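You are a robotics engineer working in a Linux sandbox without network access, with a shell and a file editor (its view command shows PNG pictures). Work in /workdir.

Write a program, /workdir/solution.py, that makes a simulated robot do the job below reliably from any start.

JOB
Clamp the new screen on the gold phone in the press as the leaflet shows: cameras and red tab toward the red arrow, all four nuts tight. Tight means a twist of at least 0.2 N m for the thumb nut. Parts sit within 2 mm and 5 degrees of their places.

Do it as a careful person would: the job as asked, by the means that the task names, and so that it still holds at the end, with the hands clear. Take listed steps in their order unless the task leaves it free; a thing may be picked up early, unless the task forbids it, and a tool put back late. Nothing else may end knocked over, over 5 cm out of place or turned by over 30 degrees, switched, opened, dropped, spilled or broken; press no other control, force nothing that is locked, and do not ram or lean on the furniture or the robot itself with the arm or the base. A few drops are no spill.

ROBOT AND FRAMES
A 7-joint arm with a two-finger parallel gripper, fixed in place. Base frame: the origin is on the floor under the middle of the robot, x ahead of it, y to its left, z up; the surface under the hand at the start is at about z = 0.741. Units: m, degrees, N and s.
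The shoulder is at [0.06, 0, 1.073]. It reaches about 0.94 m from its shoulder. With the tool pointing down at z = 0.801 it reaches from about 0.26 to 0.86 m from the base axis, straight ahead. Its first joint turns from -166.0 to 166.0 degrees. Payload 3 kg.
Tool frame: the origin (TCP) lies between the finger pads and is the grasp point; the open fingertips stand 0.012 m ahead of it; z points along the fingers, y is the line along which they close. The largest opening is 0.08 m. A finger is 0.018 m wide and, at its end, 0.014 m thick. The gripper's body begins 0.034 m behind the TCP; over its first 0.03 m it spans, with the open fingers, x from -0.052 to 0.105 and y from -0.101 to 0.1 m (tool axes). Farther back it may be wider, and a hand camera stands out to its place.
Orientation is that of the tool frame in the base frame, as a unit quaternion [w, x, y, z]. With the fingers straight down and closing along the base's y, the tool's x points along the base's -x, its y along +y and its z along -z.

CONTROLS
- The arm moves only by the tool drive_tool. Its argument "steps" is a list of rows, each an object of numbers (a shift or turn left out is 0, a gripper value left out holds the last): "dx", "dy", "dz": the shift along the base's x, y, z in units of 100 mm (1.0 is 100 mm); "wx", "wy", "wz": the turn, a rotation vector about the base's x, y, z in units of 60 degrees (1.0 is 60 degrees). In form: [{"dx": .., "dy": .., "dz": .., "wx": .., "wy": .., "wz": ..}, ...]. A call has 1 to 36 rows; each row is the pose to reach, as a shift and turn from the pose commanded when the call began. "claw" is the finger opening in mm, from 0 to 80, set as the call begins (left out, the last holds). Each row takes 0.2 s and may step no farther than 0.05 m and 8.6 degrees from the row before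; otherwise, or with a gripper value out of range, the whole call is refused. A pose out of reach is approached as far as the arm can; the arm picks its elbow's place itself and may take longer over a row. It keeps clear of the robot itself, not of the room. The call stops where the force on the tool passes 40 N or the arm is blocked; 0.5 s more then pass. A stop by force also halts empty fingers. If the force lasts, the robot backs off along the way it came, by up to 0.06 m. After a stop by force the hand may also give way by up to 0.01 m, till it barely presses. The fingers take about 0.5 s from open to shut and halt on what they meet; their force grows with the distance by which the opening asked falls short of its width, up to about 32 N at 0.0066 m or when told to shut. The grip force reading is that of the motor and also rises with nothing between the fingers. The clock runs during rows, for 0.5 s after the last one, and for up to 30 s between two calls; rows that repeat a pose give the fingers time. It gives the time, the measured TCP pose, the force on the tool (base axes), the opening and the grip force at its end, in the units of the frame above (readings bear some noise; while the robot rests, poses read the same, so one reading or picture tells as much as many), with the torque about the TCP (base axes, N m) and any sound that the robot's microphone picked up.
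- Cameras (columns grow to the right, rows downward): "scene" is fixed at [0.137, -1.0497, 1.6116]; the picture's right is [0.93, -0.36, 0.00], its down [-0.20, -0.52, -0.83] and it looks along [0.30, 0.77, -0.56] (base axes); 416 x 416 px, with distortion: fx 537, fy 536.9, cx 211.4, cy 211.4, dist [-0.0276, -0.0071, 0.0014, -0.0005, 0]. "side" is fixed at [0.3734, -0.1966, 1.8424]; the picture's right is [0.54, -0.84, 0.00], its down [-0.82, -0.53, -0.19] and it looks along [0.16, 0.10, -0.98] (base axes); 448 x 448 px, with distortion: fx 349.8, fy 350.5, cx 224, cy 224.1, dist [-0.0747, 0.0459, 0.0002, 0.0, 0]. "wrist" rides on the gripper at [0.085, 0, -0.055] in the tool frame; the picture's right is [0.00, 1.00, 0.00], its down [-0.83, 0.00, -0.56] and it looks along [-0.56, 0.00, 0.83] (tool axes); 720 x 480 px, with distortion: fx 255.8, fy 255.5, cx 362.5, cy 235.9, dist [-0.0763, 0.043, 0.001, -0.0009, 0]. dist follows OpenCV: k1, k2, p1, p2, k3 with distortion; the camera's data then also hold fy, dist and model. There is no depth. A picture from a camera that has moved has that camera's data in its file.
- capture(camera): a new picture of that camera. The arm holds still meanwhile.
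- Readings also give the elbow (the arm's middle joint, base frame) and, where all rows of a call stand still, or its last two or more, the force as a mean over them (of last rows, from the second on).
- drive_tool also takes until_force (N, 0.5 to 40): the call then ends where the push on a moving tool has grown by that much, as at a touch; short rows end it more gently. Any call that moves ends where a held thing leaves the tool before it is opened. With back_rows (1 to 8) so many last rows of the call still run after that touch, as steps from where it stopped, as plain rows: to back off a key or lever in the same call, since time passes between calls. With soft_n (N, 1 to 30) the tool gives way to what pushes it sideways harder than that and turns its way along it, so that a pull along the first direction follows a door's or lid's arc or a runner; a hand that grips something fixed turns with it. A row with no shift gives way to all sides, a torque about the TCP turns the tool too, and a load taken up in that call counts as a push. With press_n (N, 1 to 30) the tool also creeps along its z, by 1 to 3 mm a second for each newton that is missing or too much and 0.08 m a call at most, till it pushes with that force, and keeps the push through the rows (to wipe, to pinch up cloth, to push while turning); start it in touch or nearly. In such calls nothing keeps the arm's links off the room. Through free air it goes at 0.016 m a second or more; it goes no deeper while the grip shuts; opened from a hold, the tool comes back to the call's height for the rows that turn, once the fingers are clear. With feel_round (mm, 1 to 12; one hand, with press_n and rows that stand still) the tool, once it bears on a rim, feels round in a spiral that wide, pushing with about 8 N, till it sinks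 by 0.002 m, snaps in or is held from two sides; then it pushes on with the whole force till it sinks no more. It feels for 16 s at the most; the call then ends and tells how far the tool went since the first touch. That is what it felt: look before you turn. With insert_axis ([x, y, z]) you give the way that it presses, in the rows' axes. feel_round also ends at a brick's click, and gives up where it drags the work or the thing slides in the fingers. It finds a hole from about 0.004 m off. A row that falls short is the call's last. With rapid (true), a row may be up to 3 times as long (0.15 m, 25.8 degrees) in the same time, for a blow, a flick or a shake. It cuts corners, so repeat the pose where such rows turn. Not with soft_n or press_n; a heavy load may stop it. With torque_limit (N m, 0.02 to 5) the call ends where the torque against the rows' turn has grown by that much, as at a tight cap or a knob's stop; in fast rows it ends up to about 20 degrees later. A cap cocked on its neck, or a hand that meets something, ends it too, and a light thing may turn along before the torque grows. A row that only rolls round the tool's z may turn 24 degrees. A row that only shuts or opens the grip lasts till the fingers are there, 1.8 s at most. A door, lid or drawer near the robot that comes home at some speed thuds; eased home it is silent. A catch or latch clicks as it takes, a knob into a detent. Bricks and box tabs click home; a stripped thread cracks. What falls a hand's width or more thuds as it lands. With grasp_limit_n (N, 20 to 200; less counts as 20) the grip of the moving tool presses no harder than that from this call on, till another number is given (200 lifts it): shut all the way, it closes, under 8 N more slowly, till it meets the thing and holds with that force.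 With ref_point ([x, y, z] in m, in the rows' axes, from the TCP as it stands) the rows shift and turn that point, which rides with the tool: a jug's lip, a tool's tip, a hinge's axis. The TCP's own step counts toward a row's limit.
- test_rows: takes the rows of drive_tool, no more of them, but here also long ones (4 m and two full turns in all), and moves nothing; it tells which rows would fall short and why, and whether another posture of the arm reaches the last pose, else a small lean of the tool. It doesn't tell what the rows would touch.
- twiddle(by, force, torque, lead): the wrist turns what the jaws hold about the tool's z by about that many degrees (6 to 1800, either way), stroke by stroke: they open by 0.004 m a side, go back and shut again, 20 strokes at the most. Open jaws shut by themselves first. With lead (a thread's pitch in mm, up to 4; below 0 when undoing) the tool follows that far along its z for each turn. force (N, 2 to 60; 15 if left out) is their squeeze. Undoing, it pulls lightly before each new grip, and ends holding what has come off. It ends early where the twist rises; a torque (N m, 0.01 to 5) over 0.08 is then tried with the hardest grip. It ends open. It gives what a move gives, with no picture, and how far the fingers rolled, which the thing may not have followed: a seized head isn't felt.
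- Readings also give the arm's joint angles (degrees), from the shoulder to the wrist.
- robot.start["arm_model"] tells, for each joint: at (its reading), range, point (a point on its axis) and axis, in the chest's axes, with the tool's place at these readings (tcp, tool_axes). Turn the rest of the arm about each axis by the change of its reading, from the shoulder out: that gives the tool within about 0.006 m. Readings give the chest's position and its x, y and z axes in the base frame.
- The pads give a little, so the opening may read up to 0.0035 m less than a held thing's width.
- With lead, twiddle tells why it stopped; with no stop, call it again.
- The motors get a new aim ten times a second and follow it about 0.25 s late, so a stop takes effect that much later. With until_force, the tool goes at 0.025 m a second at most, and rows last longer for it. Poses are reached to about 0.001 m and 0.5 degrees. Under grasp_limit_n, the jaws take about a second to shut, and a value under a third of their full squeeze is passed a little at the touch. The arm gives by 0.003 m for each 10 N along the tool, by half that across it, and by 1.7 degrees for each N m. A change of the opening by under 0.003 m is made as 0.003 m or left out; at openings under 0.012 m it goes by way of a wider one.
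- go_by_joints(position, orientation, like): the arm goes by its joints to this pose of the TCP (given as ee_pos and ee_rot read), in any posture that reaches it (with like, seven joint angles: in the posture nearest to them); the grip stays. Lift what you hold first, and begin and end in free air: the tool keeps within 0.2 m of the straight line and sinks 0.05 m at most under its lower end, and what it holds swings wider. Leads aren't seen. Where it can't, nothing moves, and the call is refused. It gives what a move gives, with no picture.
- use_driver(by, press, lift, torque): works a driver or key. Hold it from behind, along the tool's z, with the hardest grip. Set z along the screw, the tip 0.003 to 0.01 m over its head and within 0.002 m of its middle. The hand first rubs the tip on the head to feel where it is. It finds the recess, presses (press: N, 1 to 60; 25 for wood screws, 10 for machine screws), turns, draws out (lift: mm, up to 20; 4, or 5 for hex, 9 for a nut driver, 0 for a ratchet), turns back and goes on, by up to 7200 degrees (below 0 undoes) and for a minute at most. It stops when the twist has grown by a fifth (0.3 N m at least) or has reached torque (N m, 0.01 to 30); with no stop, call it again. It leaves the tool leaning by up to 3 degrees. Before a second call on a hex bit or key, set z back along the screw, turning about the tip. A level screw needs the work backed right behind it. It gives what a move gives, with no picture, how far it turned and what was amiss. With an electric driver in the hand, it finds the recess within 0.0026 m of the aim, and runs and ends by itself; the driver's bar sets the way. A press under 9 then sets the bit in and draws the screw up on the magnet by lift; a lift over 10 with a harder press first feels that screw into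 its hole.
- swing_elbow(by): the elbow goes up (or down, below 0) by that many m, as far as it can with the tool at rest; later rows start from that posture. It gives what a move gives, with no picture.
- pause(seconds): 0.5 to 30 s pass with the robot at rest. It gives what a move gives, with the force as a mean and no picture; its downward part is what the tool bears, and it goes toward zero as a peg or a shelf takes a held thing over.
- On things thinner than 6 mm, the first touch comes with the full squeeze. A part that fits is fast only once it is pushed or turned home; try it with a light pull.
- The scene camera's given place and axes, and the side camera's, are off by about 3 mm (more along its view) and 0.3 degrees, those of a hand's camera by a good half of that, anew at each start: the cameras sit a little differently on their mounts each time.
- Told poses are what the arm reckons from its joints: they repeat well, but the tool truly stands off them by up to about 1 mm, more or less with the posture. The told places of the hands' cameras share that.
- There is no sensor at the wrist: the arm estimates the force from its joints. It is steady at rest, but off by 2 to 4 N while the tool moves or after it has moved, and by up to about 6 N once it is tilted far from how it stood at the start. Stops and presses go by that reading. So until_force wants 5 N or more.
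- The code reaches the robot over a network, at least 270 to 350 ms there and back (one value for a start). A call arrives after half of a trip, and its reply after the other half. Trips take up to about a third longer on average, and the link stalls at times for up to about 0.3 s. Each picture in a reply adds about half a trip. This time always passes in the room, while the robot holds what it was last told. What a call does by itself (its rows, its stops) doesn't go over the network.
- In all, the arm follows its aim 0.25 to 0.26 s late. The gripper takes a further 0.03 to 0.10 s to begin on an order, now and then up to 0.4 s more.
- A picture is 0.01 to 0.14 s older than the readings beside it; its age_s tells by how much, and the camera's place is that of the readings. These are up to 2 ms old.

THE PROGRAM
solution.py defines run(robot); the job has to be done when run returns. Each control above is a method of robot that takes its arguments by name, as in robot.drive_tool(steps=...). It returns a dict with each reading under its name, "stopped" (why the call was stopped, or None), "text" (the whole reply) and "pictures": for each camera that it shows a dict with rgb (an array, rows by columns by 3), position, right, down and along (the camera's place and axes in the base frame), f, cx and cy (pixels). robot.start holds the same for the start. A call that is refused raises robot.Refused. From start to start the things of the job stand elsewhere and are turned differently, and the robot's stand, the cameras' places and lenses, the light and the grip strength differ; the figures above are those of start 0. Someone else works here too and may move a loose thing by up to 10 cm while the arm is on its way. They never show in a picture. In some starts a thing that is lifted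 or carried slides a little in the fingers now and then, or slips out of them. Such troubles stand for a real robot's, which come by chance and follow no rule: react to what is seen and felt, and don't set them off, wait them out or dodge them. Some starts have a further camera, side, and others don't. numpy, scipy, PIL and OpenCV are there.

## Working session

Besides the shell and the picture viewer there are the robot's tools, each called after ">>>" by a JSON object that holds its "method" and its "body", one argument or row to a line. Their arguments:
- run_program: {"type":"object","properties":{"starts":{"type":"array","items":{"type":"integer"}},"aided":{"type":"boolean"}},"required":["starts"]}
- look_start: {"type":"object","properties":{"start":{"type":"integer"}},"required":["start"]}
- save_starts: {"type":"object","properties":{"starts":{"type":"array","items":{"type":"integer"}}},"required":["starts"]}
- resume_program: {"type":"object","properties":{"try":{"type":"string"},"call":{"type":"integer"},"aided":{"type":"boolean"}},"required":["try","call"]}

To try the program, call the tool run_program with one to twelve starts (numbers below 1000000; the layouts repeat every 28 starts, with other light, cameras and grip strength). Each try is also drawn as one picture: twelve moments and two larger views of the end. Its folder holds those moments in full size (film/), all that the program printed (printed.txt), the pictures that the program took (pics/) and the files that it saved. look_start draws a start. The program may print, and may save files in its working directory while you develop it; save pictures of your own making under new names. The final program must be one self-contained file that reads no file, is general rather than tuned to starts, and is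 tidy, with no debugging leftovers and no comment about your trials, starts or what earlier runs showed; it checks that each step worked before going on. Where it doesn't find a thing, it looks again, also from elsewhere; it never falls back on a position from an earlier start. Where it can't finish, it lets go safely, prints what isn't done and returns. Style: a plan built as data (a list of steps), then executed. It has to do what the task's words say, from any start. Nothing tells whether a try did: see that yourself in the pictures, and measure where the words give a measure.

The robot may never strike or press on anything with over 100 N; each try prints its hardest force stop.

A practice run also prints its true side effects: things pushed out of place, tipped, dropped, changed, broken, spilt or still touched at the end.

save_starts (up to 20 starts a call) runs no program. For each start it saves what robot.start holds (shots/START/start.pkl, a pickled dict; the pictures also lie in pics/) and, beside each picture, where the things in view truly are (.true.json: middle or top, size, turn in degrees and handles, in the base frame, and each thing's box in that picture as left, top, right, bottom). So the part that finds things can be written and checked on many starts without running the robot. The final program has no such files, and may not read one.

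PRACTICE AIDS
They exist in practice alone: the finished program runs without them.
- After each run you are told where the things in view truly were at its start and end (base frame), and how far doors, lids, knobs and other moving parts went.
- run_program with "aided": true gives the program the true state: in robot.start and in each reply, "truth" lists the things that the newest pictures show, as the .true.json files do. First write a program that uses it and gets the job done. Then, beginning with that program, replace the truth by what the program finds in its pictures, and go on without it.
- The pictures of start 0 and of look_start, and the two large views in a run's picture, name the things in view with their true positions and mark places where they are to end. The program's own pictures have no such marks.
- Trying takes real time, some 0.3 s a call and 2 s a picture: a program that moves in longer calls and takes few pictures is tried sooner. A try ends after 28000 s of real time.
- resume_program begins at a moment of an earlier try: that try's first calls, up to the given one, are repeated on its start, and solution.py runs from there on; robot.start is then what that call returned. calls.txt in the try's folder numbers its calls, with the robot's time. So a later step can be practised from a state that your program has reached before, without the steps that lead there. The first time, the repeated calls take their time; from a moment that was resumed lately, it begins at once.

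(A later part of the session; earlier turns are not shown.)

```bash
cd /workdir && cat src/a_head.py src/b_shape.py
```

```text
"""Clamp a new screen on the gold phone in the press, in the leaflet's order.

Lengths are in metres and angles in degrees. A pose is a 4 x 4 matrix. The frame of a part has
its origin in the middle of its underside, x along its length and z up. On the press base, the
phone and the screen, -x is the end with the arrow, the cameras and the red tab.
"""
import copy
import itertools
from contextlib import suppress
from dataclasses import dataclass
from typing import NamedTuple

import cv2
import numpy as np
from scipy import ndimage
from scipy.spatial import ConvexHull
from scipy.spatial.transform import Rotation

MM = 0.001
UP = np.array([0.0, 0.0, 1.0])


class Trouble(Exception):
    """A step did not work out."""


# ---------------------------------------------------------------------------------------------
# Poses
# ---------------------------------------------------------------------------------------------

def pose(position=(0, 0, 0), turn=(0, 0, 0)):
    """The pose with this position and rotation vector."""
    result = np.eye(4)
    result[:3, :3] = Rotation.from_rotvec(turn, degrees=True).as_matrix()
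    result[:3, 3] = position
    return result


def level(position, heading=0.0):
    return pose(position, (0, 0, heading))


def inverse(frame):
    return np.linalg.inv(frame)


def apply(frame, points):
    return np.asarray(points) @ frame[:3, :3].T + frame[:3, 3]


def shifted(frame, shift):
    return pose(shift) @ frame


def turn_between(first, second):
    """The rotation vector, in the outer frame's axes, that turns the first pose into the second."""
    return Rotation.from_matrix(second[:3, :3] @ first[:3, :3].T).as_rotvec(degrees=True)


def gap_between(first, second):
    return np.linalg.norm(second[:3, 3] - first[:3, 3])


def yaw_of(frame):
    return np.degrees(np.arctan2(frame[1, 0], frame[0, 0]))


def tilt_of(frame):
    return np.degrees(np.arccos(np.clip(frame[2, 2], -1, 1)))


def levelled(frame, height=0.0):
    """The pose made upright about the point at this height on its axis."""
    return level(apply(frame, height * UP) - height * UP, yaw_of(frame))


def wrap(angle, period=360.0):
    return (angle + period / 2) % period - period / 2


def unit(vectors):
    return vectors / np.linalg.norm(vectors, axis=-1, keepdims=True)


# ---------------------------------------------------------------------------------------------
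# Shapes of the parts
# ---------------------------------------------------------------------------------------------

# Mixes of red, green and blue that are higher inside a contour than outside it.
ANY = (0.0, 0.0, 0.0)
DARK = (-0.58, -0.58, -0.58)
LIGHT = (0.58, 0.58, 0.58)
BLUE = (-0.3, -0.7, 1.0)
YELLOW = (0.9, 0.0, -0.9)
GREEN = (-0.4, 1.0, -0.6)
RED = (1.0, -0.7, -0.3)


def oblong(length, width, radius=0.0, at=(0, 0)):
    """The corners of a rounded rectangle, counter-clockwise, in millimetres."""
    corners = []
    for quarter, sign in enumerate(((1, 1), (-1, 1), (-1, -1), (1, -1))):
        centre = np.multiply(sign, (length / 2 - radius, width / 2 - radius)) + at
        for angle in (quarter + np.linspace(0, 1, 6 if radius else 1)) * np.pi / 2:
            corners.append(centre + radius * np.array([np.cos(angle), np.sin(angle)]))
    return np.array(corners)


def circle(diameter, at=(0, 0), sides=24):
    angles = np.arange(sides) * 2 * np.pi / sides
    return np.c_[np.cos(angles), np.sin(angles)] * diameter / 2 + at


class Shape:
    """Convex solids, with the edges along which a picture of them is measured."""

    def __init__(self, spacing=2.3):
        self.solids, self.corners, self.edges, self.spacing = [], [], [], spacing

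    def solid(self, corners):
        corners = np.asarray(corners) * MM
        self.corners.append(corners)
        self.solids.append(np.unique(ConvexHull(corners).equations.round(8), axis=0))
        return self

    def line(self, start, end, colour, is_mark):
        length = np.linalg.norm(end - start)
        count = max(1, round(length / self.spacing))
        for share in (np.arange(count) + 0.5) / count:
            point = (start + share * (end - start)) * MM
            self.edges.append(np.r_[point, (end - start) / length, colour, is_mark])

    def contour(self, outline, height, colour, is_mark=True):
        """A level contour, counter-clockwise as it is seen.

        A mark counts wherever it shows, any other contour only as silhouette.
        """
        ring = np.c_[outline, np.full(len(outline), height)]
        for start, end in zip(ring, np.roll(ring, -1, axis=0)):
            self.line(start, end, colour, is_mark)
        return self

    def prism(self, outline, bottom, top, colour=None):
        """An upright solid. With a colour, its silhouette is measured too."""
        self.solid([(x, y, z) for x, y in outline for z in (bottom, top)])
        if colour is not None:
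            self.contour(outline, top, colour, False).contour(outline, bottom, colour, False)
            for corner in outline:
                self.line(np.r_[corner, bottom], np.r_[corner, top], colour, False)
        return self

    def depth(self, frame, origin, rays):
        """How far along each ray the shape at this pose is met; infinite where it is not."""
        origin, rays = apply(inverse(frame), origin), rays @ frame[:3, :3]
        nearest = np.full(len(rays), np.inf)
        for planes in self.solids:
            rate = rays @ planes[:, :3].T + 1e-12
            reach = -(planes[:, :3] @ origin + planes[:, 3]) / rate
            enter = np.where(rate < 0, reach, 0).max(axis=1)
            leave = np.where(rate > 0, reach, np.inf).min(axis=1)
            nearest = np.where(enter < leave, np.minimum(nearest, enter), nearest)
        return nearest


def hand_shape(opening):
    """The fingers and the gripper's body in the tool frame, drawn a little large."""
    shape, half = Shape(), opening / MM / 2
    for side in (-1, 1):
        shape.solid([(x, side * (half + y), z) for x in (-11, 11)
                     for y, z in ((-1.5, 13), (15, 13), (-1.5, -10), (21, -10))])
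        shape.solid([(x, side * (half + y), z) for x in (-13, 13)
                     for y, z in ((-1, -8), (19, -6), (-1, -36), (30, -36))])
    return shape.prism(oblong(44, 210), -100, -33)


FIRM, GENTLE = 200, 20          # limits of the grip force
SIGNS = np.array([(1, 1), (-1, -1), (-1, 1), (1, -1)])
POSTS = SIGNS * (56, 45)


def base_shape():
    shape = Shape().prism(oblong(180, 124, 7.5), 0, 15)
    shape.contour(oblong(180, 124, 7.5), 15, ANY, is_mark=False)
    shape.contour([(-87.5, 0), (-74, -13.6), (-74, 13.6)], 15, RED)
    for post in POSTS:
        shape.prism(circle(6, post, 12), 15, 76.5).contour(circle(10.6, post, 12), 17.7, LIGHT)
    return shape


def covered_base_shape():
    """What shows of the base under the plate, and of the posts over it."""
    shape = Shape().prism(oblong(180, 124, 7.5), 0, 15)
    shape.contour(oblong(180, 124, 7.5), 15, ANY, is_mark=False)
    for post in POSTS:
        shape.prism(circle(5.6, post, 12), 56, 76.3, ANY)
    return shape


def mould_shape():
    shape = Shape().prism(oblong(135.2, 44), 1, 10.3, BLUE)
    for sign in SIGNS:
        shape.prism(oblong(23.2, 18.8, at=sign * (56, 25.1)), 1, 10.3, BLUE)
        shape.prism(oblong(23.2, 4.8, at=sign * (56, 32.1)), 1, 26.2, BLUE)
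        shape.prism(oblong(4.8, 18.8, at=sign * (65.2, 25.1)), 1, 26.2, BLUE)
    for x in (-44, 44):
        shape.contour(circle(6.4, (x, 0), 16), 10.3, DARK)
    return shape


def phone_shape():
    shape = Shape().prism(oblong(124.2, 58.4, 7.7), 0, 7.5)
    shape.contour(oblong(124.2, 58.4, 7.7), 7.5, ANY, is_mark=False)
    for length, width, at in ((51.4, 38.3, (11.1, 0)), (16.4, 26.3, (-29.7, 7)),
                              (11.9, 20.3, (50.5, 0))):
        shape.contour(oblong(length, width, at=at), 7.5, LIGHT)
    for y in (2.4, -12.7):
        shape.contour(circle(8.5, (-49.4, y), 12), 7.5, DARK)
    return shape


def screen_shape():
    shape = Shape().prism(oblong(123.9, 57.6, 7.8), 0, 3)
    shape.contour(oblong(123.9, 57.6, 7.8), 3, ANY, is_mark=False)
    return shape.contour(oblong(14, 23.3, 3, (-53, 0)), 3, RED)


def pad_shape():
    return Shape().prism(oblong(123.4, 57.4, 8), 1.2, 9.4, YELLOW)


def plate_shape():
    shape = Shape().prism(oblong(144, 116, 6), 0, 8).prism(oblong(60, 15.5, 2.5), 8, 26)
    shape.contour(oblong(144, 116, 6), 8, ANY, is_mark=False)
    for post in POSTS:
        shape.contour(circle(6.9, post, 16), 8, DARK)
    return shape


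def buffer_shape():
    shape, hole = Shape(1).prism(circle(17.7), 1.3, 15.5, GREEN), circle(6.5, sides=16)
    return shape.contour(hole, 15.5, DARK).contour(hole[::-1], 1.3, DARK)


def nut_shape():
    shape = Shape(1.5).prism(circle(26.9), 5.9, 14.4, YELLOW).prism(circle(16), 0, 6, YELLOW)
    return shape.contour(circle(6), 15.1, DARK).contour(circle(6.3)[::-1], 0, DARK)


def leaflet_shape():
    """The sheet, with the origin in the middle of its lower edge and z out of its face."""
    outline = oblong(420, 297, at=(0, 150))
    return Shape().prism(outline, -10, 0).contour(outline, 0, LIGHT)


@dataclass(frozen=True, eq=False)
class Kind:
    """What a part looks like and how it is handled. The lengths are in millimetres."""
    name: str
    shape: Shape
    period: int                 # the turn after which it is the same again; 0 for a round part
    hues: tuple                 # of the patch by which it is spotted; empty for a dark patch
    patch: tuple                # that patch's length, width and height over the underside
    usual_share: float = 0.9    # of its edge points that agree with a right fit
    red_mark: tuple = ()
    tilts: tuple = ()           # at which a round part can come to rest after a fall
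    grips: tuple = ()           # (x, y, z, heading, width)
    force: int = FIRM
    seat: float = 0             # the height of its underside in the press
    hover: float = 20           # how far over the seat it is lined up
    fall: float = 5             # from how far over the seat it is guided home when let go

    @property
    def turns(self):
        return [level((0, 0, 0), turn) for turn in range(0, 360, self.period or 15)]

    def middle(self, frame):
        return apply(frame, self.patch[2] * MM * UP)

    def apart(self, frame, other):
        """Whether two parts of this kind can lie at these poses."""
        return np.linalg.norm(self.middle(frame) - self.middle(other)) > 0.7 * self.patch[1] * MM

    def bottom(self, frame):
        return apply(frame, np.vstack(self.shape.corners))[:, 2].min()


def grips_across(height, width, step, count=2, headings=(0,)):
    """The grip in the middle of a part, and so many steps to either side of it."""
    return tuple((step * x, 0, height, heading, width)
                 for x in sorted(range(-count, count + 1), key=abs) for heading in headings)


BRACKET_GRIPS = tuple((65.2 * x, 17.5 * y, 26, 90, 4.8) for x, y in SIGNS)

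COVERED_BASE = covered_base_shape()
LEAFLET = leaflet_shape()
WALL = Shape().prism(oblong(1400, 60, at=(0, 205)), 0, 500)
REST_HEIGHT = 14 * MM
REST = Shape().prism(oblong(104, 46), -REST_HEIGHT / MM, 0)
BASE = Kind("press base", base_shape(), 360, (), (180, 124, 15), red_mark=(-79, 0, 15))
MOULD = Kind("mould", mould_shape(), 180, (207, 240), (135, 69, 15), 0.8,
             grips=grips_across(13.5, 44, 12) + BRACKET_GRIPS, seat=15)
PHONE = Kind("phone", phone_shape(), 360, (33, 178), (121, 55, 7),
             grips=grips_across(10, 58.4, 11, headings=(0, 180)), seat=25.3)
SCREEN = Kind("screen", screen_shape(), 360, (), (124, 58, 3), red_mark=(-53, 0, 3),
              grips=grips_across(11, 57.6, 11, headings=(0, 180)), force=GENTLE, seat=33.3)
PAD = Kind("pad", pad_shape(), 180, (18, 36), (123, 57, 8), 0.8,
           grips=grips_across(14, 57.4, 11), force=GENTLE, seat=36)
PLATE = Kind("plate", plate_shape(), 180, (), (60, 18, 20), 0.85,
             grips=grips_across(22, 15.5, 10) + ((0, 0, 22, 90, 60),), seat=46, hover=37, fall=24)
BUFFER = Kind("buffer", buffer_shape(), 0, (105, 170), (20, 18, 9), 0.8, tilts=(90,),
              grips=grips_across(15.5, 17.7, 5, 1), force=GENTLE, seat=54, hover=29, fall=18)
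NUT = Kind("nut", nut_shape(), 0, (35, 65), (28, 21, 10), 0.75, tilts=(47, 90, 180),
           grips=grips_across(15.5, 26.9, 5, 1), force=GENTLE, seat=75.5, hover=8, fall=1.2)
```

```bash
cd /workdir && cat src/c_vision.py
```

```text
# ---------------------------------------------------------------------------------------------
# Measuring poses in pictures
# ---------------------------------------------------------------------------------------------

class View:
    """A picture with its camera. The camera frame has x to the right, y down and z ahead."""

    def __init__(self, picture):
        self.image = np.asarray(picture["rgb"], np.float32)
        self.told = pose(picture["position"])
        axes = np.c_[picture["right"], picture["down"], picture["along"]]
        self.told[:3, :3] = Rotation.from_matrix(axes).as_matrix()
        self.frame = self.told
        self.focal = np.array([picture["f"], picture.get("fy", picture["f"])])
        self.centre = np.array([picture["cx"], picture["cy"]])
        self.dist = np.r_[picture.get("dist", ()), np.zeros(5)][:5]
        self.blockers = []

    def pixels(self, local):
        """Where points given in the camera frame show."""
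        depth = np.maximum(local[..., 2], 1e-4)
        x, y = np.clip(local[..., 0] / depth, -3, 3), np.clip(local[..., 1] / depth, -3, 3)
        k1, k2, p1, p2, k3 = self.dist
        square = x * x + y * y
        bounded = np.minimum(square, 2 * np.sum((self.centre / self.focal) ** 2))
        gain = 1 + bounded * (k1 + bounded * (k2 + bounded * k3))
        u = x * gain + 2 * p1 * x * y + p2 * (square + 2 * x * x)
        v = y * gain + 2 * p2 * x * y + p1 * (square + 2 * y * y)
        return np.stack([u, v], -1) * self.focal + self.centre

    def project(self, points):
        return self.pixels(apply(inverse(self.frame), points))

    def rays(self, pixels):
        """The directions in which these pixels look."""
        plain = (np.reshape(pixels, (-1, 1, 2)) - self.centre) / self.focal
        local = cv2.undistortPoints(plain, np.eye(3), self.dist)[:, 0]
        return unit(np.c_[local, np.ones(len(local))]) @ self.frame[:3, :3].T

    def contains(self, pixels, margin=0):
        size = np.array(self.image.shape[1::-1])
        return ((pixels >= margin) & (pixels <= size - 1 - margin)).all(axis=-1)

    def sample(self, pixels):
        pixels = pixels.astype(np.float32)
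        return cv2.remap(self.image, pixels[..., 0], pixels[..., 1], cv2.INTER_CUBIC,
                         borderMode=cv2.BORDER_REPLICATE)

    def hidden(self, points, blockers=()):
        """Which points lie behind the hand or behind one of the (shape, pose) blockers."""
        eye = self.frame[:3, 3]
        hidden = np.zeros(len(points), bool)
        for shape, frame in [*self.blockers, *blockers]:
            hidden |= shape.depth(frame, eye, points - eye) < 0.998
        return hidden

    def shows(self, points, blockers=()):
        return self.contains(self.project(points), 4) & ~self.hidden(points, blockers)


def visible_edges(view, shape, frame, blockers):
    """The edge points that the view shows: own coordinates, pixels, outward normals, colours."""
    edges = np.asarray(shape.edges)
    points, along = apply(frame, edges[:, :3]), edges[:, 3:6] @ frame[:3, :3].T
    eye = view.frame[:3, 3]
    keep = view.contains(view.project(points), 6)
    keep[keep] = shape.depth(frame, eye, points[keep] - eye) > 0.994
    edges, points, along = edges[keep], points[keep], along[keep]
    rays, is_mark = points - eye, edges[:, 9] > 0
    across = unit(np.cross(rays, along)) * np.linalg.norm(rays, axis=1)[:, None] / view.focal[0]

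    def free(offset):
        return np.isinf(shape.depth(frame, eye, rays + offset * across))

    one_side, other_side = free(0.03) & free(3), free(-0.03) & free(-3)
    keep = is_mark | (one_side != other_side)
    across[~is_mark & other_side] *= -1
    for offset in (-3, 3):
        keep &= ~view.hidden(points + offset * across, blockers)
        keep &= ~is_mark | (shape.depth(frame, eye, rays + offset * across) > 0.96)
    points, along, across = points[keep], along[keep], across[keep]
    pixels = view.project(points)
    normals = unit(view.project(points + 1e-4 * along) - pixels)[:, ::-1] * (1, -1)
    normals *= np.sign(np.sum(normals * (view.project(points + across) - pixels), 1))[:, None]
    return edges[keep, :3], pixels, normals, edges[keep, 6:9]


def assembly_edges(view, members, frame, blockers):
    """The same for a list of (shape, pose) members that move as one and hide each other."""
    placed, found = [(shape, frame @ place) for shape, place in members], []
    for index, (_, place) in enumerate(members):
        others = [*blockers, *placed[:index], *placed[index + 1:]]
        local, *rest = visible_edges(view, *placed[index], others)
        found.append((apply(place, local), *rest))
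    return [np.concatenate(arrays) for arrays in zip(*found)]


def match_edges(view, shape, frame, blockers, reach):
    """Find the edges of a shape or an assembly within reach pixels of where the pose puts them.

    Returns their own coordinates, the pixels found, the normals and weights (0 where none).
    """
    members = [(shape, np.eye(4))] if isinstance(shape, Shape) else shape
    local, pixels, normals, colours = assembly_edges(view, members, frame, blockers)
    if not len(local):
        return local, pixels, normals, np.zeros(0)
    offsets = np.arange(-reach - 2.5, reach + 2.6, 0.5)
    lines = pixels[:, None] + offsets[:, None] * normals[:, None]
    along = normals[:, None, ::-1] * (1, -1)
    profiles = sum(view.sample(lines + step * along) for step in (-1, 0, 1)) / 3
    slopes = -2 * ndimage.gaussian_filter1d(profiles, 1.4, axis=1, order=1, mode="nearest")
    strength = np.where(colours.any(axis=1)[:, None], np.einsum("nkc,nc->nk", slopes, colours),
                        np.linalg.norm(slopes, axis=2))
    peaks = (strength > np.roll(strength, 1, 1)) & (strength >= np.roll(strength, -1, 1))
    peaks &= np.abs(offsets) <= reach
    score = peaks * np.sqrt(np.maximum(strength, 0)) * np.exp(-0.7 * (offsets / reach) ** 2)
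    best, rows = np.clip(score.argmax(axis=1), 1, len(offsets) - 2), np.arange(len(local))
    before, top, after = (strength[rows, best + step] for step in (-1, 0, 1))
    found = offsets[best] + 0.25 * (before - after) / np.minimum(before - 2 * top + after, -1e-6)
    weights = np.clip((top - 2.5) / 8, 0, 1) * (score.max(axis=1) > 0)
    return local, pixels + np.clip(found, -reach, reach)[:, None] * normals, normals, weights


def solve(errors, weights, spread, values, scale):
    """Robust least squares; the values are drawn toward zero with the given spreads."""
    for _ in range(4):
        now = errors(values)
        slopes = np.array([errors(values + 1e-3 * step) - now for step in np.eye(len(values))]).T
        slopes *= 1e3
        trust = weights / (1 + (now / scale) ** 2) ** 2
        normal = slopes.T @ (slopes * trust[:, None]) + np.diag(1 / spread ** 2)
        values = values - np.linalg.solve(normal, slopes.T @ (trust * now) + values / spread ** 2)
    return values


def nudge(values):
    """The small motion given as three millimetres and three degrees."""
    return pose(values[:3] * MM, values[3:6])


class Fit(NamedTuple):
    frame: np.ndarray
    share: float = 0.0          # of the visible edge points, those that agree with the pose
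    count: int = 0
    correction: np.ndarray = np.eye(4)

    def suits(self, kind):
        return self.share > kind.usual_share - 0.27 and self.count > 20


def fit(views, shape, guess, spread, blockers=(), reaches=(8, 5, 3, 2), start=0.0):
    """Fit a pose near the guess. The spread tells how far it may be off, along and about its axes.

    With six more spreads, a correction of the camera's place on the hand is fitted as well.
    """
    spread, calibrating = np.asarray(spread, float), len(spread) > 6
    values, views = start * spread, [copy.copy(view) for view in views]
    for reach in reaches:
        matches = [match_edges(view, shape, guess @ nudge(values), blockers, reach)
                   for view in views]
        weights = np.concatenate([match[3] for match in matches] + [[]])
        if np.count_nonzero(weights) < 12:
            return Fit(guess)

        def errors(trial):
            parts = []
            for view, (local, found, normals, _) in zip(views, matches):
                camera = view.told @ nudge(trial[6:]) if calibrating else view.frame
                pixels = view.pixels(apply(inverse(camera) @ guess @ nudge(trial), local))
                parts.append(np.sum((pixels - found) * normals, axis=1))
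            return np.concatenate(parts)

        values = solve(errors, weights, spread, values, max(0.6, reach / 3))
        for view in views if calibrating else ():
            view.frame = view.told @ nudge(values[6:])
    agree = (np.abs(errors(values)) < 0.8) & (weights > 0)
    correction = nudge(values[6:]) if calibrating else np.eye(4)
    return Fit(guess @ nudge(values), agree.mean(), agree.sum(), correction)


def best_fit(views, shape, guess, spread, blockers=(), enough=0.88):
    """A fit can lock onto a neighbouring edge, so a poor one is tried again from all round."""
    best = fit(views, shape, guess, spread, blockers, (4, 3, 2))
    axes = np.eye(len(spread))[np.flatnonzero(np.asarray(spread[:6]) > 1.5)]
    for start in [0.0, *(sign * axis for axis in axes for sign in (0.8, -0.8))]:
        if best.share >= enough:
            break
        best = max(best, fit(views, shape, guess, spread, blockers, start=start),
                   key=lambda result: result.share * result.count)
    return best


# ---------------------------------------------------------------------------------------------
# Finding parts in pictures
# ---------------------------------------------------------------------------------------------

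def patches(view, hues):
    """The outlines of the patches with these hues, or of the dark ones, at several thresholds."""
    smooth = cv2.GaussianBlur(view.image / 255, (0, 0), 0.7)
    hue, saturation, value = cv2.split(cv2.cvtColor(smooth, cv2.COLOR_RGB2HSV))
    if hues:
        masks = [(hue > hues[0]) & (hue < hues[1]) & (saturation > least)
                 for least in (0.4, 0.25, 0.14)]
        masks = [ndimage.binary_closing(mask, iterations=2) for mask in masks]
    else:
        masks = [ndimage.binary_opening(value < share * np.median(value))
                 for share in (0.38, 0.48, 0.58, 0.7, 0.85)]
    for mask in masks:
        outlines, _ = cv2.findContours(mask.astype(np.uint8), cv2.RETR_LIST, cv2.CHAIN_APPROX_NONE)
        yield from (cv2.convexHull(outline) for outline in outlines if len(outline) > 16)


def guesses(view, kind, heights):
    """Level poses, at these heights, at which a patch of the kind's colour and size shows."""
    eye, room, found = view.frame[:3, 3], 12 + 2 * kind.patch[2], []
    for outline, height in itertools.product(patches(view, kind.hues), heights):
        rays = view.rays(outline)
        if rays[:, 2].max() > -0.4 or height > eye[2] - 0.06:
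            continue
        points = eye + rays * (height + kind.patch[2] * MM - eye[2]) / rays[:, 2:]
        middle, size, angle = cv2.minAreaRect((points[:, :2] / MM).astype(np.float32))
        excess = np.sort(size)[::-1] - kind.patch[:2]
        guess = level([*np.multiply(middle, MM), height], angle + 90 * (size[1] > size[0]))
        if (excess > -5 - 0.1 * np.array(kind.patch[:2])).all() and (excess < room).all():
            if all(gap_between(guess, other) > 3 * MM for other in found):
                found.append(guess)
    return found


def marked(views, kind, frame):
    """Whether the red mark, if the kind has one, shows where this pose puts it."""
    if not kind.red_mark:
        return True
    points = apply(frame, (kind.red_mark + np.outer((-7, 0, 7), (0, 1, 0))) * MM)
    colours = [colour for view in views
               for colour in view.sample(view.project(points)[None])[0, view.shows(points)]]
    return any(red - green > 0.1 * red + 8 + 2 * abs(green - blue) for red, green, blue in colours)


def leeway(kind, shift, rise, tilt, turn):
    """The spread of a fit for this kind; a round part has no heading."""
    return [shift, shift, rise, tilt, tilt, turn if kind.period else 0.01]


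def level_pose(view, kind, guess, blockers):
    """The pose near the guess at which a part that lies flat shows in one view, or None."""
    spread = leeway(kind, 10, 8 if kind.period else 1, 0.3, 10)
    fits = [fit([view], kind.shape, guess @ level((0, 0, 0), turn), spread, blockers)
            for turn in ((0, 180) if kind.period == 360 else (0,))]
    fits = [result for result in fits if result.share > 0.45 and marked([view], kind, result.frame)]
    return max(fits, key=lambda result: result.share).frame if fits else None


def fallen_pose(views, kind, guess, blockers):
    """The pose near the guess at which a part that may lie anyhow shows in the views, or None."""
    if kind.period:
        turns = [level((0, 0, 0), turn) @ pose(turn=tilt) for turn in range(0, kind.period, 180)
                 for tilt in ((0, 0, 0), (15, 0, 0), (-15, 0, 0), (0, 8, 0), (0, -8, 0))]
    else:
        turns = [level((0, 0, 0), turn) @ pose(turn=(0, tilt, 0)) for tilt in (0, *kind.tilts)
                 for turn in range(0, 360, 30 if tilt % 180 else 360)]
    fits = []
    for turn in turns:
        frame = shifted(guess @ turn, kind.middle(guess) - kind.middle(guess @ turn))
        frame = shifted(frame, (guess[2, 3] - kind.bottom(frame)) * UP)
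        fits.append(fit(views, kind.shape, frame, leeway(kind, 8, 5, 8, 6), blockers,
                        (12, 8, 5, 3, 2)))
    fits = [result for result in fits if result.count > 20 and marked(views, kind, result.frame)
            and kind.bottom(result.frame) > guess[2, 3] - 9 * MM]
    return max(fits, key=lambda result: result.share).frame if fits else None


def find(views, kind, heights, blockers=(), plausible=lambda frame: True, fallen=False):
    """The fits for every place where a part of this kind shows in the views, the best first."""
    found, tried = [], []

    def is_new(frame):
        return all(kind.apart(frame, other.frame) for other in found)

    for view in views:
        for guess in filter(plausible, guesses(view, kind, heights)):
            middle = kind.middle(guess)[None]
            if not is_new(guess) or view.hidden(middle, blockers)[0]:
                continue
            near = sorted((other for other in views if other.shows(middle, blockers)[0]),
                          key=lambda other: gap_between(other.frame, guess))[:4]
            if not fallen:
                frame = level_pose(view, kind, guess, blockers)
            elif len(near) > 1 and all(gap_between(guess, other) > 8 * MM for other in tried):
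                tried.append(guess)
                frame = fallen_pose(near[:3], kind, guess, blockers)
            else:
                continue
            if frame is not None:
                result = best_fit(near, kind.shape, frame, leeway(kind, 4, 4, 4 if fallen else 1, 2),
                                  blockers, kind.usual_share - 0.05)
                if result.suits(kind) and is_new(result.frame) and plausible(result.frame):
                    found.append(result)
    return sorted(found, key=lambda result: -result.share)


def tracked_points(first, second):
    """The places of the corners that can be followed from one view into the other."""
    before, after = (cv2.cvtColor(view.image.astype(np.uint8), cv2.COLOR_RGB2GRAY)
                     for view in (first, second))
    corners = cv2.goodFeaturesToTrack(before, 1200, 0.005, 4)
    if corners is None:
        return np.zeros((0, 3))
    rays = first.rays(corners)
    ends = np.array(second.project(first.frame[:3, 3] + 0.4 * rays)[:, None], np.float32, order="C")
    ends, status, _ = cv2.calcOpticalFlowPyrLK(before, after, corners, ends, winSize=(13, 13),
                                               maxLevel=2, flags=cv2.OPTFLOW_USE_INITIAL_FLOW)
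    others = second.rays(ends)
    normals = np.cross(rays, others)
    baseline = second.frame[:3, 3] - first.frame[:3, 3]
    ranges = np.sum(np.cross(baseline, others) * normals, 1) / (np.sum(normals ** 2, 1) + 1e-12)
    points = first.frame[:3, 3] + ranges[:, None] * rays
    misses = np.linalg.norm(second.project(points) - ends[:, 0], axis=1)
    return points[(status[:, 0] > 0) & (misses < 0.8) & (ranges > 0.15) & (ranges < 0.8)]


def find_leaflet(views, base):
    """The leaflet's pose, or None: its print gives its plane, its edges the place in that plane."""
    points = tracked_points(*views) - base[:3, 3]
    points = points[(points[:, 2] > 0.015) & (points[:, 2] < 0.3)
                    & (np.linalg.norm(points[:, :2], axis=1) < 0.5)]
    if len(points) < 40:
        return None
    trios = points[np.random.default_rng(0).integers(len(points), size=(600, 3))]
    normals = unit(np.cross(trios[:, 1] - trios[:, 0], trios[:, 2] - trios[:, 0]) + 1e-12)
    on_plane = np.abs(normals @ points.T - np.sum(normals * trios[:, 0], 1)[:, None]) < 4 * MM
    points = points[on_plane[np.argmax(on_plane.sum(axis=1) * (np.abs(normals[:, 2]) < 0.75))]]
    middle = np.median(points, axis=0)
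    normal = np.linalg.svd(points - points.mean(axis=0), full_matrices=False)[2][2]
    normal *= np.sign(normal[2])
    across = unit(np.cross(UP, normal))
    slope = np.cross(normal, across)
    sheet = pose(base[:3, 3] + middle - slope * middle[2] / max(slope[2], 0.1))
    sheet[:3, :3] = np.c_[across, slope, normal]
    sheet = sheet @ pose((0, 0, normal @ (points.mean(axis=0) - middle)))
    fits = [fit(views, LEAFLET, sheet @ pose((offset, 0, 0)), [15, 5, 4, 1, 1, 0.3])
            for offset in np.arange(-0.12, 0.121, 0.02)]
    best = max(fits, key=lambda result: result.count)
    return best.frame if best.share > 0.65 else None
```

```bash
cd /workdir && cat src/d_arm.py src/e_bench.py
```

```text
# ---------------------------------------------------------------------------------------------
# The arm
# ---------------------------------------------------------------------------------------------

SHOULDER = np.array([0.06, 0.0, 1.073])
DOWN = pose(turn=(0, 180, 0))
WRIST = 0.207 * UP          # from the wrist to the fingers, in the tool frame
FULL_STRETCH = 0.712        # from the shoulder to the wrist, with a little to spare
FULL_FOLD = 0.315           # nearer to the shoulder, the wrist makes the elbow swing out
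MIDDLE_TWIST = 45           # the hand's heading against the arm's, with the last joint centred


def azimuth(point):
    return np.degrees(np.arctan2(point[1] - SHOULDER[1], point[0] - SHOULDER[0]))


def radius(point):
    return np.hypot(point[0] - SHOULDER[0], point[1] - SHOULDER[1])


def polar(angle, distance, height):
    return apply(level([*SHOULDER[:2], height], angle), [distance, 0, 0])


def hand(position, heading, lean=0.0, roll=0.0):
    """A downward tool pose. The camera looks along the heading; a lean swings the tips that way."""
    return level(position, heading) @ pose(turn=(0, -lean, 0)) @ pose(turn=(roll, 0, 0)) @ DOWN


def twist(tool):
    """How far the last joint is from the middle of its range."""
    return wrap(yaw_of(tool @ DOWN) - azimuth(tool[:3, 3]) - MIDDLE_TWIST)


def stretch(tool):
    """The distance from the shoulder to the wrist at this tool pose."""
    offset = apply(inverse(tool), SHOULDER) + WRIST
    return np.hypot(np.hypot(offset[0], offset[1]) - 0.088, offset[2])


def in_reach(tool):
    return (stretch(tool) < FULL_STRETCH and radius(apply(tool, -WRIST)) > FULL_FOLD
            and abs(twist(tool)) < 150)


def route(start, goal, step):
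    """Poses that lead round the shoulder to the goal, turning the way that the wrist can."""
    def numbers(tool):
        point, upright = tool[:3, 3], tool @ DOWN
        _, pitch, roll = Rotation.from_matrix(upright[:3, :3]).as_euler("ZYX", degrees=True)
        return np.array([azimuth(point), radius(point), point[2], twist(tool), -pitch, roll])

    first, change = numbers(start), numbers(goal) - numbers(start)
    arc = np.radians(change[0]) * (first[1] + max(change[1], 0))
    turn = np.hypot(abs(change[0] + change[3]) + abs(change[5]), change[4])
    count = int(max(1, np.ceil(np.hypot(arc, np.hypot(*change[1:3])) / step), np.ceil(turn / 8)))
    states = first + np.outer(np.arange(1, count + 1) / count, change)
    return [hand(polar(*state[:3]), state[0] + state[3] + MIDDLE_TWIST, *state[4:])
            for state in states]


class Arm:
    """Moves are made from the measured pose, so that errors do not add up."""

    def __init__(self, robot):
        self.robot = robot
        self.note(robot.start)
        self.mount = inverse(self.tool) @ View(robot.start["pictures"]["wrist"]).told
        self.correction = np.eye(4)

    def note(self, reply):
        w, x, y, z = reply["ee_rot"]
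        self.tool = pose(reply["ee_pos"], Rotation.from_quat([x, y, z, w]).as_rotvec(degrees=True))
        self.opening, self.stopped = reply["opening"], reply["stopped"]
        self.swivel = reply["joint angles"][2]

    def follow(self, poses, **options):
        rows = []
        for frame in poses:
            shift, turn = frame[:3, 3] - self.tool[:3, 3], turn_between(self.tool, frame)
            values = map(float, np.r_[shift / 0.1, turn / 60])
            rows.append(dict(zip(("dx", "dy", "dz", "wx", "wy", "wz"), values)))
        self.note(self.robot.drive_tool(steps=rows, **options))

    def move(self, goal, step=0.04, **options):
        """Go to the goal through free air."""
        for _ in range(5):
            poses = route(self.tool, goal, step)
            self.follow((poses + poses[-1:])[:20], **options)
            if self.stopped:
                raise Trouble(f"the arm was stopped ({self.stopped})")
            turn = np.linalg.norm(turn_between(self.tool, goal))
            if gap_between(self.tool, goal) < 2 * MM and turn < 1.5:
                return
        raise Trouble("the arm does not reach a pose")

    def lift(self, height, step=0.02):
        self.move(shifted(self.tool, height * UP), step)

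    def creep(self, goal, force, step=2 * MM):
        """Go down onto the goal, slowly, until something pushes back. Returns whether it did."""
        height = self.tool[2, 3] - goal[2, 3]
        heights = np.linspace(height, 0, int(np.clip(abs(height) / step, 2, 36)) + 1)[1:]
        self.follow([shifted(goal, height * UP) for height in heights], until_force=force)
        return bool(self.stopped)

    def drag(self, shift, **options):
        """Slide something along the table; the load keeps the tool a little short of its aim."""
        self.follow(route(self.tool, shifted(self.tool, shift), 4.5 * MM), **options)

    def tug(self):
        """Pull upward lightly. Returns whether the hand was held back."""
        start = self.tool
        self.follow([shifted(start, rise * MM * UP) for rise in range(1, 12)], until_force=6)
        return gap_between(start, self.tool) < 6 * MM and bool(self.stopped)

    def feel_in(self, force):
        """Feel round for the way in, from a touch on a rim, and push on."""
        self.follow([self.tool] * 3, press_n=force, feel_round=3, insert_axis=[0, 0, -1])

    def raise_elbow(self):
        """The elbow drifts sideways as the hand turns; upright it is clear of everything."""
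        if abs(self.swivel) > 30:
            self.note(self.robot.swing_elbow(by=0.3))

    def open(self, width):
        self.follow([self.tool], claw=min(80.0, width / MM))

    def shut(self, force):
        self.follow([self.tool], claw=0, grasp_limit_n=force)

    def roll(self, angle, step=20, sink=0.0, **options):
        """Change the grip, then turn the upright hand clockwise.

        Returns whether the twist reached the torque limit, if one is given.
        """
        turns = np.linspace(0, -angle, int(np.ceil(abs(angle) / step)) + 1)
        rows = [{}] * 2 + [{"dz": -sink / 0.1, "wz": float(turn / 60)} for turn in turns]
        self.note(self.robot.drive_tool(steps=rows, **options))
        if self.stopped and "torque" not in self.stopped:
            raise Trouble(f"the hand was stopped ({self.stopped})")
        return bool(self.stopped)

    def look(self):
        """A wrist picture. Its axes are told more finely than those of the tool."""
        view = View(self.robot.capture(camera="wrist")["pictures"]["wrist"])
        self.tool[:3, :3] = view.told[:3, :3] @ self.mount[:3, :3].T
        view.told = self.tool @ self.mount
        view.frame = view.told @ self.correction
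        view.blockers = [(hand_shape(self.opening), self.tool.copy())]
        return view


# ---------------------------------------------------------------------------------------------
# Room for the hand
# ---------------------------------------------------------------------------------------------

def box_points(x, y, z, spacing=5):
    """Points on the faces of a box, whose spans are given in millimetres."""
    axes = [np.linspace(*span, int(np.ceil(np.ptp(span) / spacing)) + 1) for span in (x, y, z)]
    points = np.stack(np.meshgrid(*axes), -1).reshape(-1, 3)
    return points[((points == points.min(0)) | (points == points.max(0))).any(axis=1)] * MM


BODY_POINTS = np.vstack([
    box_points((-22, 22), (-101, 101), (-60, -30)), box_points((-28, 28), (-101, 101), (-115, -60)),
    box_points((-56, -28), (-15, 15), (-84, -43)), box_points((28, 85), (-8, 8), (-100, -66)),
    box_points((74, 100), (-15, 15), (-85, -45)), box_points((100, 113), (-15, 15), (-80, -53)),
    box_points((-47, 47), (-90, 47), (-210, -112), spacing=15)])
FINGER_POINTS = np.vstack([
    box_points((-9, 9), (0, 15), (-2, 12), 4), box_points((-10, 10), (0, 20), (-14, -2)),
    box_points((-11.5, 11.5), (0, 28), (-34, -14))])


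def hand_points(opening):
    finger = FINGER_POINTS + (0, opening / 2, 0)
    return np.vstack([BODY_POINTS, finger, finger * (1, -1, 1)])


def shape_points(shape):
    corners = np.vstack(shape.corners) / MM
    return box_points(*zip(corners.min(axis=0), corners.max(axis=0)))


class Relief:
    """The heights of some (shape, pose) things seen from above, grown sideways by some margins."""
    CELL = 2 * MM

    def __init__(self, things, floor, margins=(3, 6, 10, 16)):
        outlines = [apply(frame, np.vstack(shape.corners))[:, :2] for shape, frame in things]
        self.origin = np.vstack(outlines).min(axis=0) - 0.03
        heights = np.full(self.cells(np.vstack(outlines).max(axis=0) + 0.03), floor, np.float32)
        sky = 500 * UP
        for (shape, frame), outline in zip(things, outlines):
            low, high = self.cells(outline.min(axis=0)), self.cells(outline.max(axis=0))
            cells = np.mgrid[low[0]:high[0] + 1, low[1]:high[1] + 1].reshape(2, -1)
            ground = np.c_[self.origin + cells.T * self.CELL, np.full(cells.shape[1], floor)]
            tops = sky[2] + (floor - sky[2]) * shape.depth(frame, sky, ground - sky)
            heights[tuple(cells)] = np.maximum(heights[tuple(cells)], tops)
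        self.grown = {0: heights}
        for margin in margins:
            size = 2 * int(np.ceil(margin * MM / self.CELL)) + 1
            kernel = cv2.getStructuringElement(cv2.MORPH_ELLIPSE, (size, size))
            self.grown[margin] = cv2.dilate(heights, kernel)

    def cells(self, points):
        return np.rint((points[..., :2] - self.origin) / self.CELL).astype(int)

    def height(self, points, margin=0):
        heights = self.grown[margin]
        return heights[tuple(np.clip(self.cells(points), 0, np.array(heights.shape) - 1).T)]

    def room(self, points):
        """The widest margin with which the points can come straight down here; 0 if none."""
        widest = 0
        for margin in list(self.grown)[1:]:
            if (points[:, 2] < self.height(points, margin)).any():
                break
            widest = margin
        return widest


# ---------------------------------------------------------------------------------------------
# The bench: what lies where, and how to get at it
# ---------------------------------------------------------------------------------------------

TABLE = 0.741               # roughly; the press base gives the true height
PARTS = {MOULD: 1, PAD: 1, PHONE: 1, SCREEN: 1, PLATE: 1, BUFFER: 4, NUT: 4}
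LEVEL = 4                   # up to this tilt a part counts as lying flat
TIPPED = 15                 # from this tilt on a round part counts as fallen over
FREE_DEPTH = 0.42           # so far in front of the leaflet a part is well clear of the table's edge
FINGER_GAP = 14 * MM        # how much wider than a part the fingers open

# Rounds of (turn from the base, radius, height over the table, twist, lean) to look from.
OUTLOOKS = [
    [(25, 0.37, 0.26, 0, 0), (0, 0.37, 0.26, 0, 0), (-25, 0.37, 0.26, 0, 0),
     (-22, 0.62, 0.26, 0, 5), (0, 0.62, 0.26, 0, 5), (22, 0.62, 0.26, 0, 5)],
    [(38, 0.5, 0.3, 0, -10), (12, 0.7, 0.29, 0, -10), (-12, 0.7, 0.29, 0, -10),
     (-38, 0.5, 0.3, 0, -10), (-12, 0.33, 0.28, 0, -15), (12, 0.33, 0.28, 0, -15)],
    [(15, 0.7, 0.28, 80, 0), (0, 0.45, 0.24, 80, 0), (0, 0.45, 0.24, -70, 0),
     (-15, 0.7, 0.28, -70, 0), (0, 0.7, 0.28, 170, -15)],
]


@dataclass(eq=False)
class Part:
    kind: Kind
    frame: np.ndarray


class Grasp(NamedTuple):
    cost: float
    frame: np.ndarray       # the part's pose, in the one of its equal turns that the grasp is for
    grip: np.ndarray        # the tool's pose in the part's frame
    width: float
    plain: bool             # upright and central enough to put the part into the press


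def strain(tool, points, relief):
    """How awkward a tool pose is; infinite where it is out of reach or there is no room."""
    room = relief.room(apply(tool, points)) if in_reach(tool) else 0
    if not room:
        return np.inf
    return 12 / room + (twist(tool) / 100) ** 4 + max(0, stretch(tool) - 0.69) / 0.02


def grasps(kind, frame, relief):
    """The ways to take a part at this pose, the best first."""
    if kind.tilts and tilt_of(frame) > TIPPED:
        return []
    itself, found = Relief([(kind.shape, np.eye(4))], -1, margins=(1,)), []
    for (x, y, z, heading, width), lean in itertools.product(kind.grips, range(-40, 33, 8)):
        points = hand_points(width * MM + FINGER_GAP)
        grip = hand(np.array([x, y, z]) * MM, heading, lean)
        grip[2, 3] += max(0, (z - 12) * MM - apply(grip, points[len(BODY_POINTS):])[:, 2].min())
        if not itself.room(apply(grip, points)):
            continue
        plain = y == 0 and abs(lean) <= 16 if kind.period else x == lean == 0
        plain &= tilt_of(frame) < LEVEL
        for turn in kind.turns:
            cost = abs(x) / (12 if kind.period else 2) + abs(lean) / 6 + (width == 60)
            cost += strain(frame @ turn @ grip, points, relief)
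            if cost < np.inf:
                found.append(Grasp(cost, frame @ turn, grip, width * MM, plain))
    return sorted(found, key=lambda grasp: grasp.cost)


def cheapest(options):
    """Of (cost, ...) options, the one with the least cost."""
    return min(options, key=lambda option: option[0])


def easiest(frames, grips, width, relief):
    """Of these poses for a part, the one that suits the grips best, as (strain, pose)."""
    points = hand_points(width + FINGER_GAP)
    return cheapest([(sum(strain(frame @ grip, points, relief) for grip in grips), frame)
                     for frame in frames] or [(np.inf, None)])


def seat_of(kind, post=None):
    """A part's place in the frame of the base."""
    return pose(np.r_[(0, 0) if post is None else POSTS[post], kind.seat] * MM)


class Bench:
    """Keeps track of the things on the bench, and moves the hand clear of them."""

    def __init__(self, robot):
        self.arm = Arm(robot)
        self.base = self.leaflet = None
        self.home = None            # where the base stood at first
        self.ground = None          # the corners of the work area, seen from the leaflet's foot
        self.loose, self.rests = [], []
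        self.fitted = {}            # (kind, post): pose in the frame of the base
        self.held = None            # a part whose frame is its pose in the tool frame
        self.held_width = 0.0
        self.taken_from = None      # where the held part lay

    @property
    def table(self):
        return TABLE if self.base is None else self.base[2, 3]

    @property
    def foot(self):
        """The level frame at the leaflet's lower edge, with y away from the robot."""
        return level(self.leaflet[:3, 3], yaw_of(self.leaflet))

    def press(self):
        return [(BASE.shape, self.base)] + [(kind.shape, self.base @ frame)
                                            for (kind, _), frame in self.fitted.items()]

    def fixtures(self):
        """The rests, the leaflet and the wall behind it."""
        if self.leaflet is None:
            return list(self.rests)
        return self.rests + [(LEAFLET, self.leaflet), (WALL, self.foot)]

    def things(self, without=None):
        return self.press() + self.fixtures() + [(part.kind.shape, part.frame)
                                                 for part in self.loose if part is not without]

    def relief(self, without=None):
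        return Relief(self.things(without), self.table - 4 * MM)

    def travel(self, goal, opening=None):
        """Rise, go over whatever is on the way, and come down onto the goal."""
        arm, height = self.arm, self.table + 0.2
        if self.base is not None:
            points, relief = hand_points(max(arm.opening, opening or 0)), self.relief()
            if self.held:
                load = apply(self.held.frame, shape_points(self.held.kind.shape))
                points = np.vstack([points, load])
            path = [apply(tool, points) - tool[2, 3] * UP
                    for tool in [arm.tool] + route(arm.tool, goal, 0.012)]
            height = 0.02 + max((relief.height(place, 16) - place[:, 2]).max() for place in path)
        if height > arm.tool[2, 3] + 3 * MM:
            arm.lift(height - arm.tool[2, 3])
        arm.raise_elbow()
        over = shifted(goal, max(0, height - goal[2, 3]) * UP)
        arm.move(over, 0.03 if self.held else 0.045,
                 **({} if opening is None else {"claw": min(80.0, opening / MM)}))
        if over[2, 3] > goal[2, 3]:
            arm.move(goal, 0.02)
        self.check_hold()

    def holds(self):
        return self.held is not None and -5 * MM < self.arm.opening - self.held_width < 4 * MM

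    def check_hold(self):
        if self.held and not self.holds():
            raise Trouble(f"the {self.held.kind.name} is not in the fingers")

    def look_from(self, angle, distance, height, turn=0, lean=0):
        self.travel(hand(polar(angle, distance, self.table + height), angle + turn, lean),
                    None if self.held else 0.08)
        return self.look()

    def look(self):
        view = self.arm.look()
        if self.held:
            view.blockers.append((self.held.kind.shape, self.arm.tool @ self.held.frame))
        return view

    def look_beside(self, tool, opening):
        """Look at what lies under a tool pose from another side, for its height to show."""
        relief, points = self.relief(), hand_points(opening)
        options = [shifted(tool, apply(level((0, 0, 0), yaw_of(tool @ DOWN)), offset))
                   for rise in (0.02, 0.05) for offset in ((-0.08, 0, rise), (0, 0.07, rise),
                                                           (0, -0.07, rise))]
        options = [option for option in options if strain(option, points, relief) < 4]
        self.travel((options + [shifted(tool, 0.06 * UP)])[0], opening)
        return self.look()

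    def find_base(self):
        """Look round, from the hand's side outward, until the base shows."""
        start = azimuth((self.arm.tool if self.base is None else self.base)[:3, 3])
        angles = sorted({*range(-90, 91, 30), start}, key=lambda angle: abs(angle - start))
        for (distance, height, lean), angle in itertools.product(
                [(0.5, 0.29, 10), (0.62, 0.3, 0), (0.38, 0.26, 0)], angles):
            views = [self.look_from(angle, distance, height, lean=lean)]
            if (PLATE, None) in self.fitted:
                seat = self.fitted[PLATE, None]
                found = [result.frame @ turn @ inverse(seat) for turn in PLATE.turns
                         for result in find(views, PLATE, [self.table + seat[2, 3]])]
                found = [frame for frame in found if marked(views, BASE, frame)]
            else:
                found = [result.frame for result in find(views, BASE, [self.table])]
            if found:
                self.base = level([*found[0][:2, 3], self.table], yaw_of(found[0]))
                return
        raise Trouble("the press base is nowhere to be seen")

    def calibrate(self):
        """Measure the base, and the camera's place on the hand, from all round."""
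        angle, distance = azimuth(self.base[:3, 3]), min(radius(self.base[:3, 3]) - 0.03, 0.7)
        views = [self.look_from(angle, distance, 0.145, turn, lean)
                 for turn, lean in ((-80, 0), (-80, 20), (0, 0), (0, -20), (80, 0))]
        result = best_fit(views, BASE.shape, self.base,
                          [5, 5, 3, 0.02, 0.02, 2, 3, 3, 3, 0.3, 0.3, 0.3])
        if result.share < 0.82 or not marked(views, BASE, result.frame):
            raise Trouble("the pictures of the base do not agree")
        self.base = self.home = result.frame
        self.arm.correction = result.correction

    def find_leaflet(self):
        """The leaflet stands close behind the press, so the hand has to know it to keep off it."""
        for turn, distance, lean in ((0, 0.58, 35), (0, 0.5, 25), (12, 0.6, 35), (-12, 0.6, 35)):
            angle = azimuth(self.base[:3, 3]) + turn
            views = [self.look_from(angle + side, distance, 0.26, -side, lean) for side in (2, -2)]
            self.leaflet = find_leaflet(views, self.base)
            if self.leaflet is not None:
                return
        raise Trouble("the leaflet is nowhere to be seen")

    def missing(self, kind):
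        return (PARTS[kind] - sum(fitted is kind for fitted, _ in self.fitted)
                - sum(part.kind is kind for part in [*self.loose, self.held] if part))

    def find_parts(self):
        """Find all the parts that are not in the press yet."""
        views, loose = [], []
        ways = ["flat"] if self.ground is None else ["flat", "fallen", "raised", "askew"]
        for outlooks in OUTLOOKS:
            views += [self.look_from(azimuth(self.base[:3, 3]) + turn, *rest)
                      for turn, *rest in outlooks]
            self.loose = loose
            for way, kind in itertools.product(ways, PARTS):
                if self.missing(kind):
                    self.spot(views[::-1], kind, way)
            if not any(self.missing(kind) for kind in PARTS):
                break
        if self.ground is None:
            places = [self.base[:3, 3]] + [part.frame[:3, 3] for part in self.loose]
            places = np.vstack([apply(inverse(self.foot), places)[:, :2], (0, -FREE_DEPTH)])
            self.ground = places.min(axis=0), places.max(axis=0)

    def near_ground(self, place, margin):
        """Whether a place is near enough to the work area to be on the table."""
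        local = apply(inverse(self.foot), place)[:2]
        return (np.linalg.norm(local - np.clip(local, *self.ground)) < margin
                and local[1] > -FREE_DEPTH - 0.11 and radius(place) > 0.32)

    def spot(self, views, kind, way):
        """Add the missing parts of this kind that lie in this way."""
        heights = {"flat": [REST_HEIGHT] * (kind in (PHONE, SCREEN)) + [0],
                   "fallen": [0], "raised": [kind.seat * MM, 15 * MM],
                   "askew": [kind.seat * MM]}[way]
        relief, tilted = self.relief(), way in ("fallen", "askew")
        known = [part.frame for part in self.loose if part.kind is kind]
        known += [self.base @ seat for (other, _), seat in self.fitted.items() if other is kind]

        def plausible(frame):
            clearance = kind.bottom(frame) - self.table
            if not tilted:
                clearance -= max(relief.height(frame[:3, 3]) - self.table, 0)
            return (gap_between(frame, self.base) < 0.62 and radius(frame[:3, 3]) > 0.24
                    and -9 * MM < clearance < (90 if tilted else 20 if kind.period else 6) * MM
                    and all(kind.apart(frame, other) for other in known))

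        found = find(views, kind, self.table + np.array(heights), self.things(), plausible, tilted)
        for frame in [result.frame for result in found[:self.missing(kind)]]:
            if tilt_of(frame) < LEVEL and frame[2, 3] < self.table + 5 * MM:
                frame = level([*frame[:2, 3], self.table], yaw_of(frame))
            self.loose.append(Part(kind, frame))
            if self.ground is None:
                self.note_rest(self.loose[-1])

    def note_rest(self, part):
        """The phone and the screen come on rests, which they hide."""
        frame = level([*part.frame[:2, 3], self.table + REST_HEIGHT], yaw_of(part.frame))
        if (part.kind in (PHONE, SCREEN) and gap_between(frame, part.frame) < 6 * MM
                and tilt_of(part.frame) < LEVEL
                and all(gap_between(frame, other) > 0.025 for _, other in self.rests)):
            self.rests.append((REST, frame))

    def measure_base(self, views, shift=2, turn=0.3):
        """Correct the pose of the base from close by, with the help of the parts that hide it."""
        shape, play, others = BASE.shape, (0.05, 0.02), self.things()[1:]
        if (PLATE, None) in self.fitted:
            shape = [(COVERED_BASE, np.eye(4))]
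            shape += [(kind.shape, seat) for (kind, _), seat in self.fitted.items()
                      if kind in (PLATE, BUFFER)]
            others = [(kind.shape, self.base @ seat) for (kind, _), seat in self.fitted.items()
                      if kind not in (PLATE, BUFFER)] + self.things()[len(self.press()):]
            play = (0.5, 0.2)
        result = best_fit(views, shape, self.base, leeway(BASE, shift, *play, turn), others, 0.78)
        if result.share < 0.55 or result.count < 15:
            raise Trouble("the base is not where it was")
        self.base = level([*result.frame[:2, 3], self.table], yaw_of(result.frame))
```

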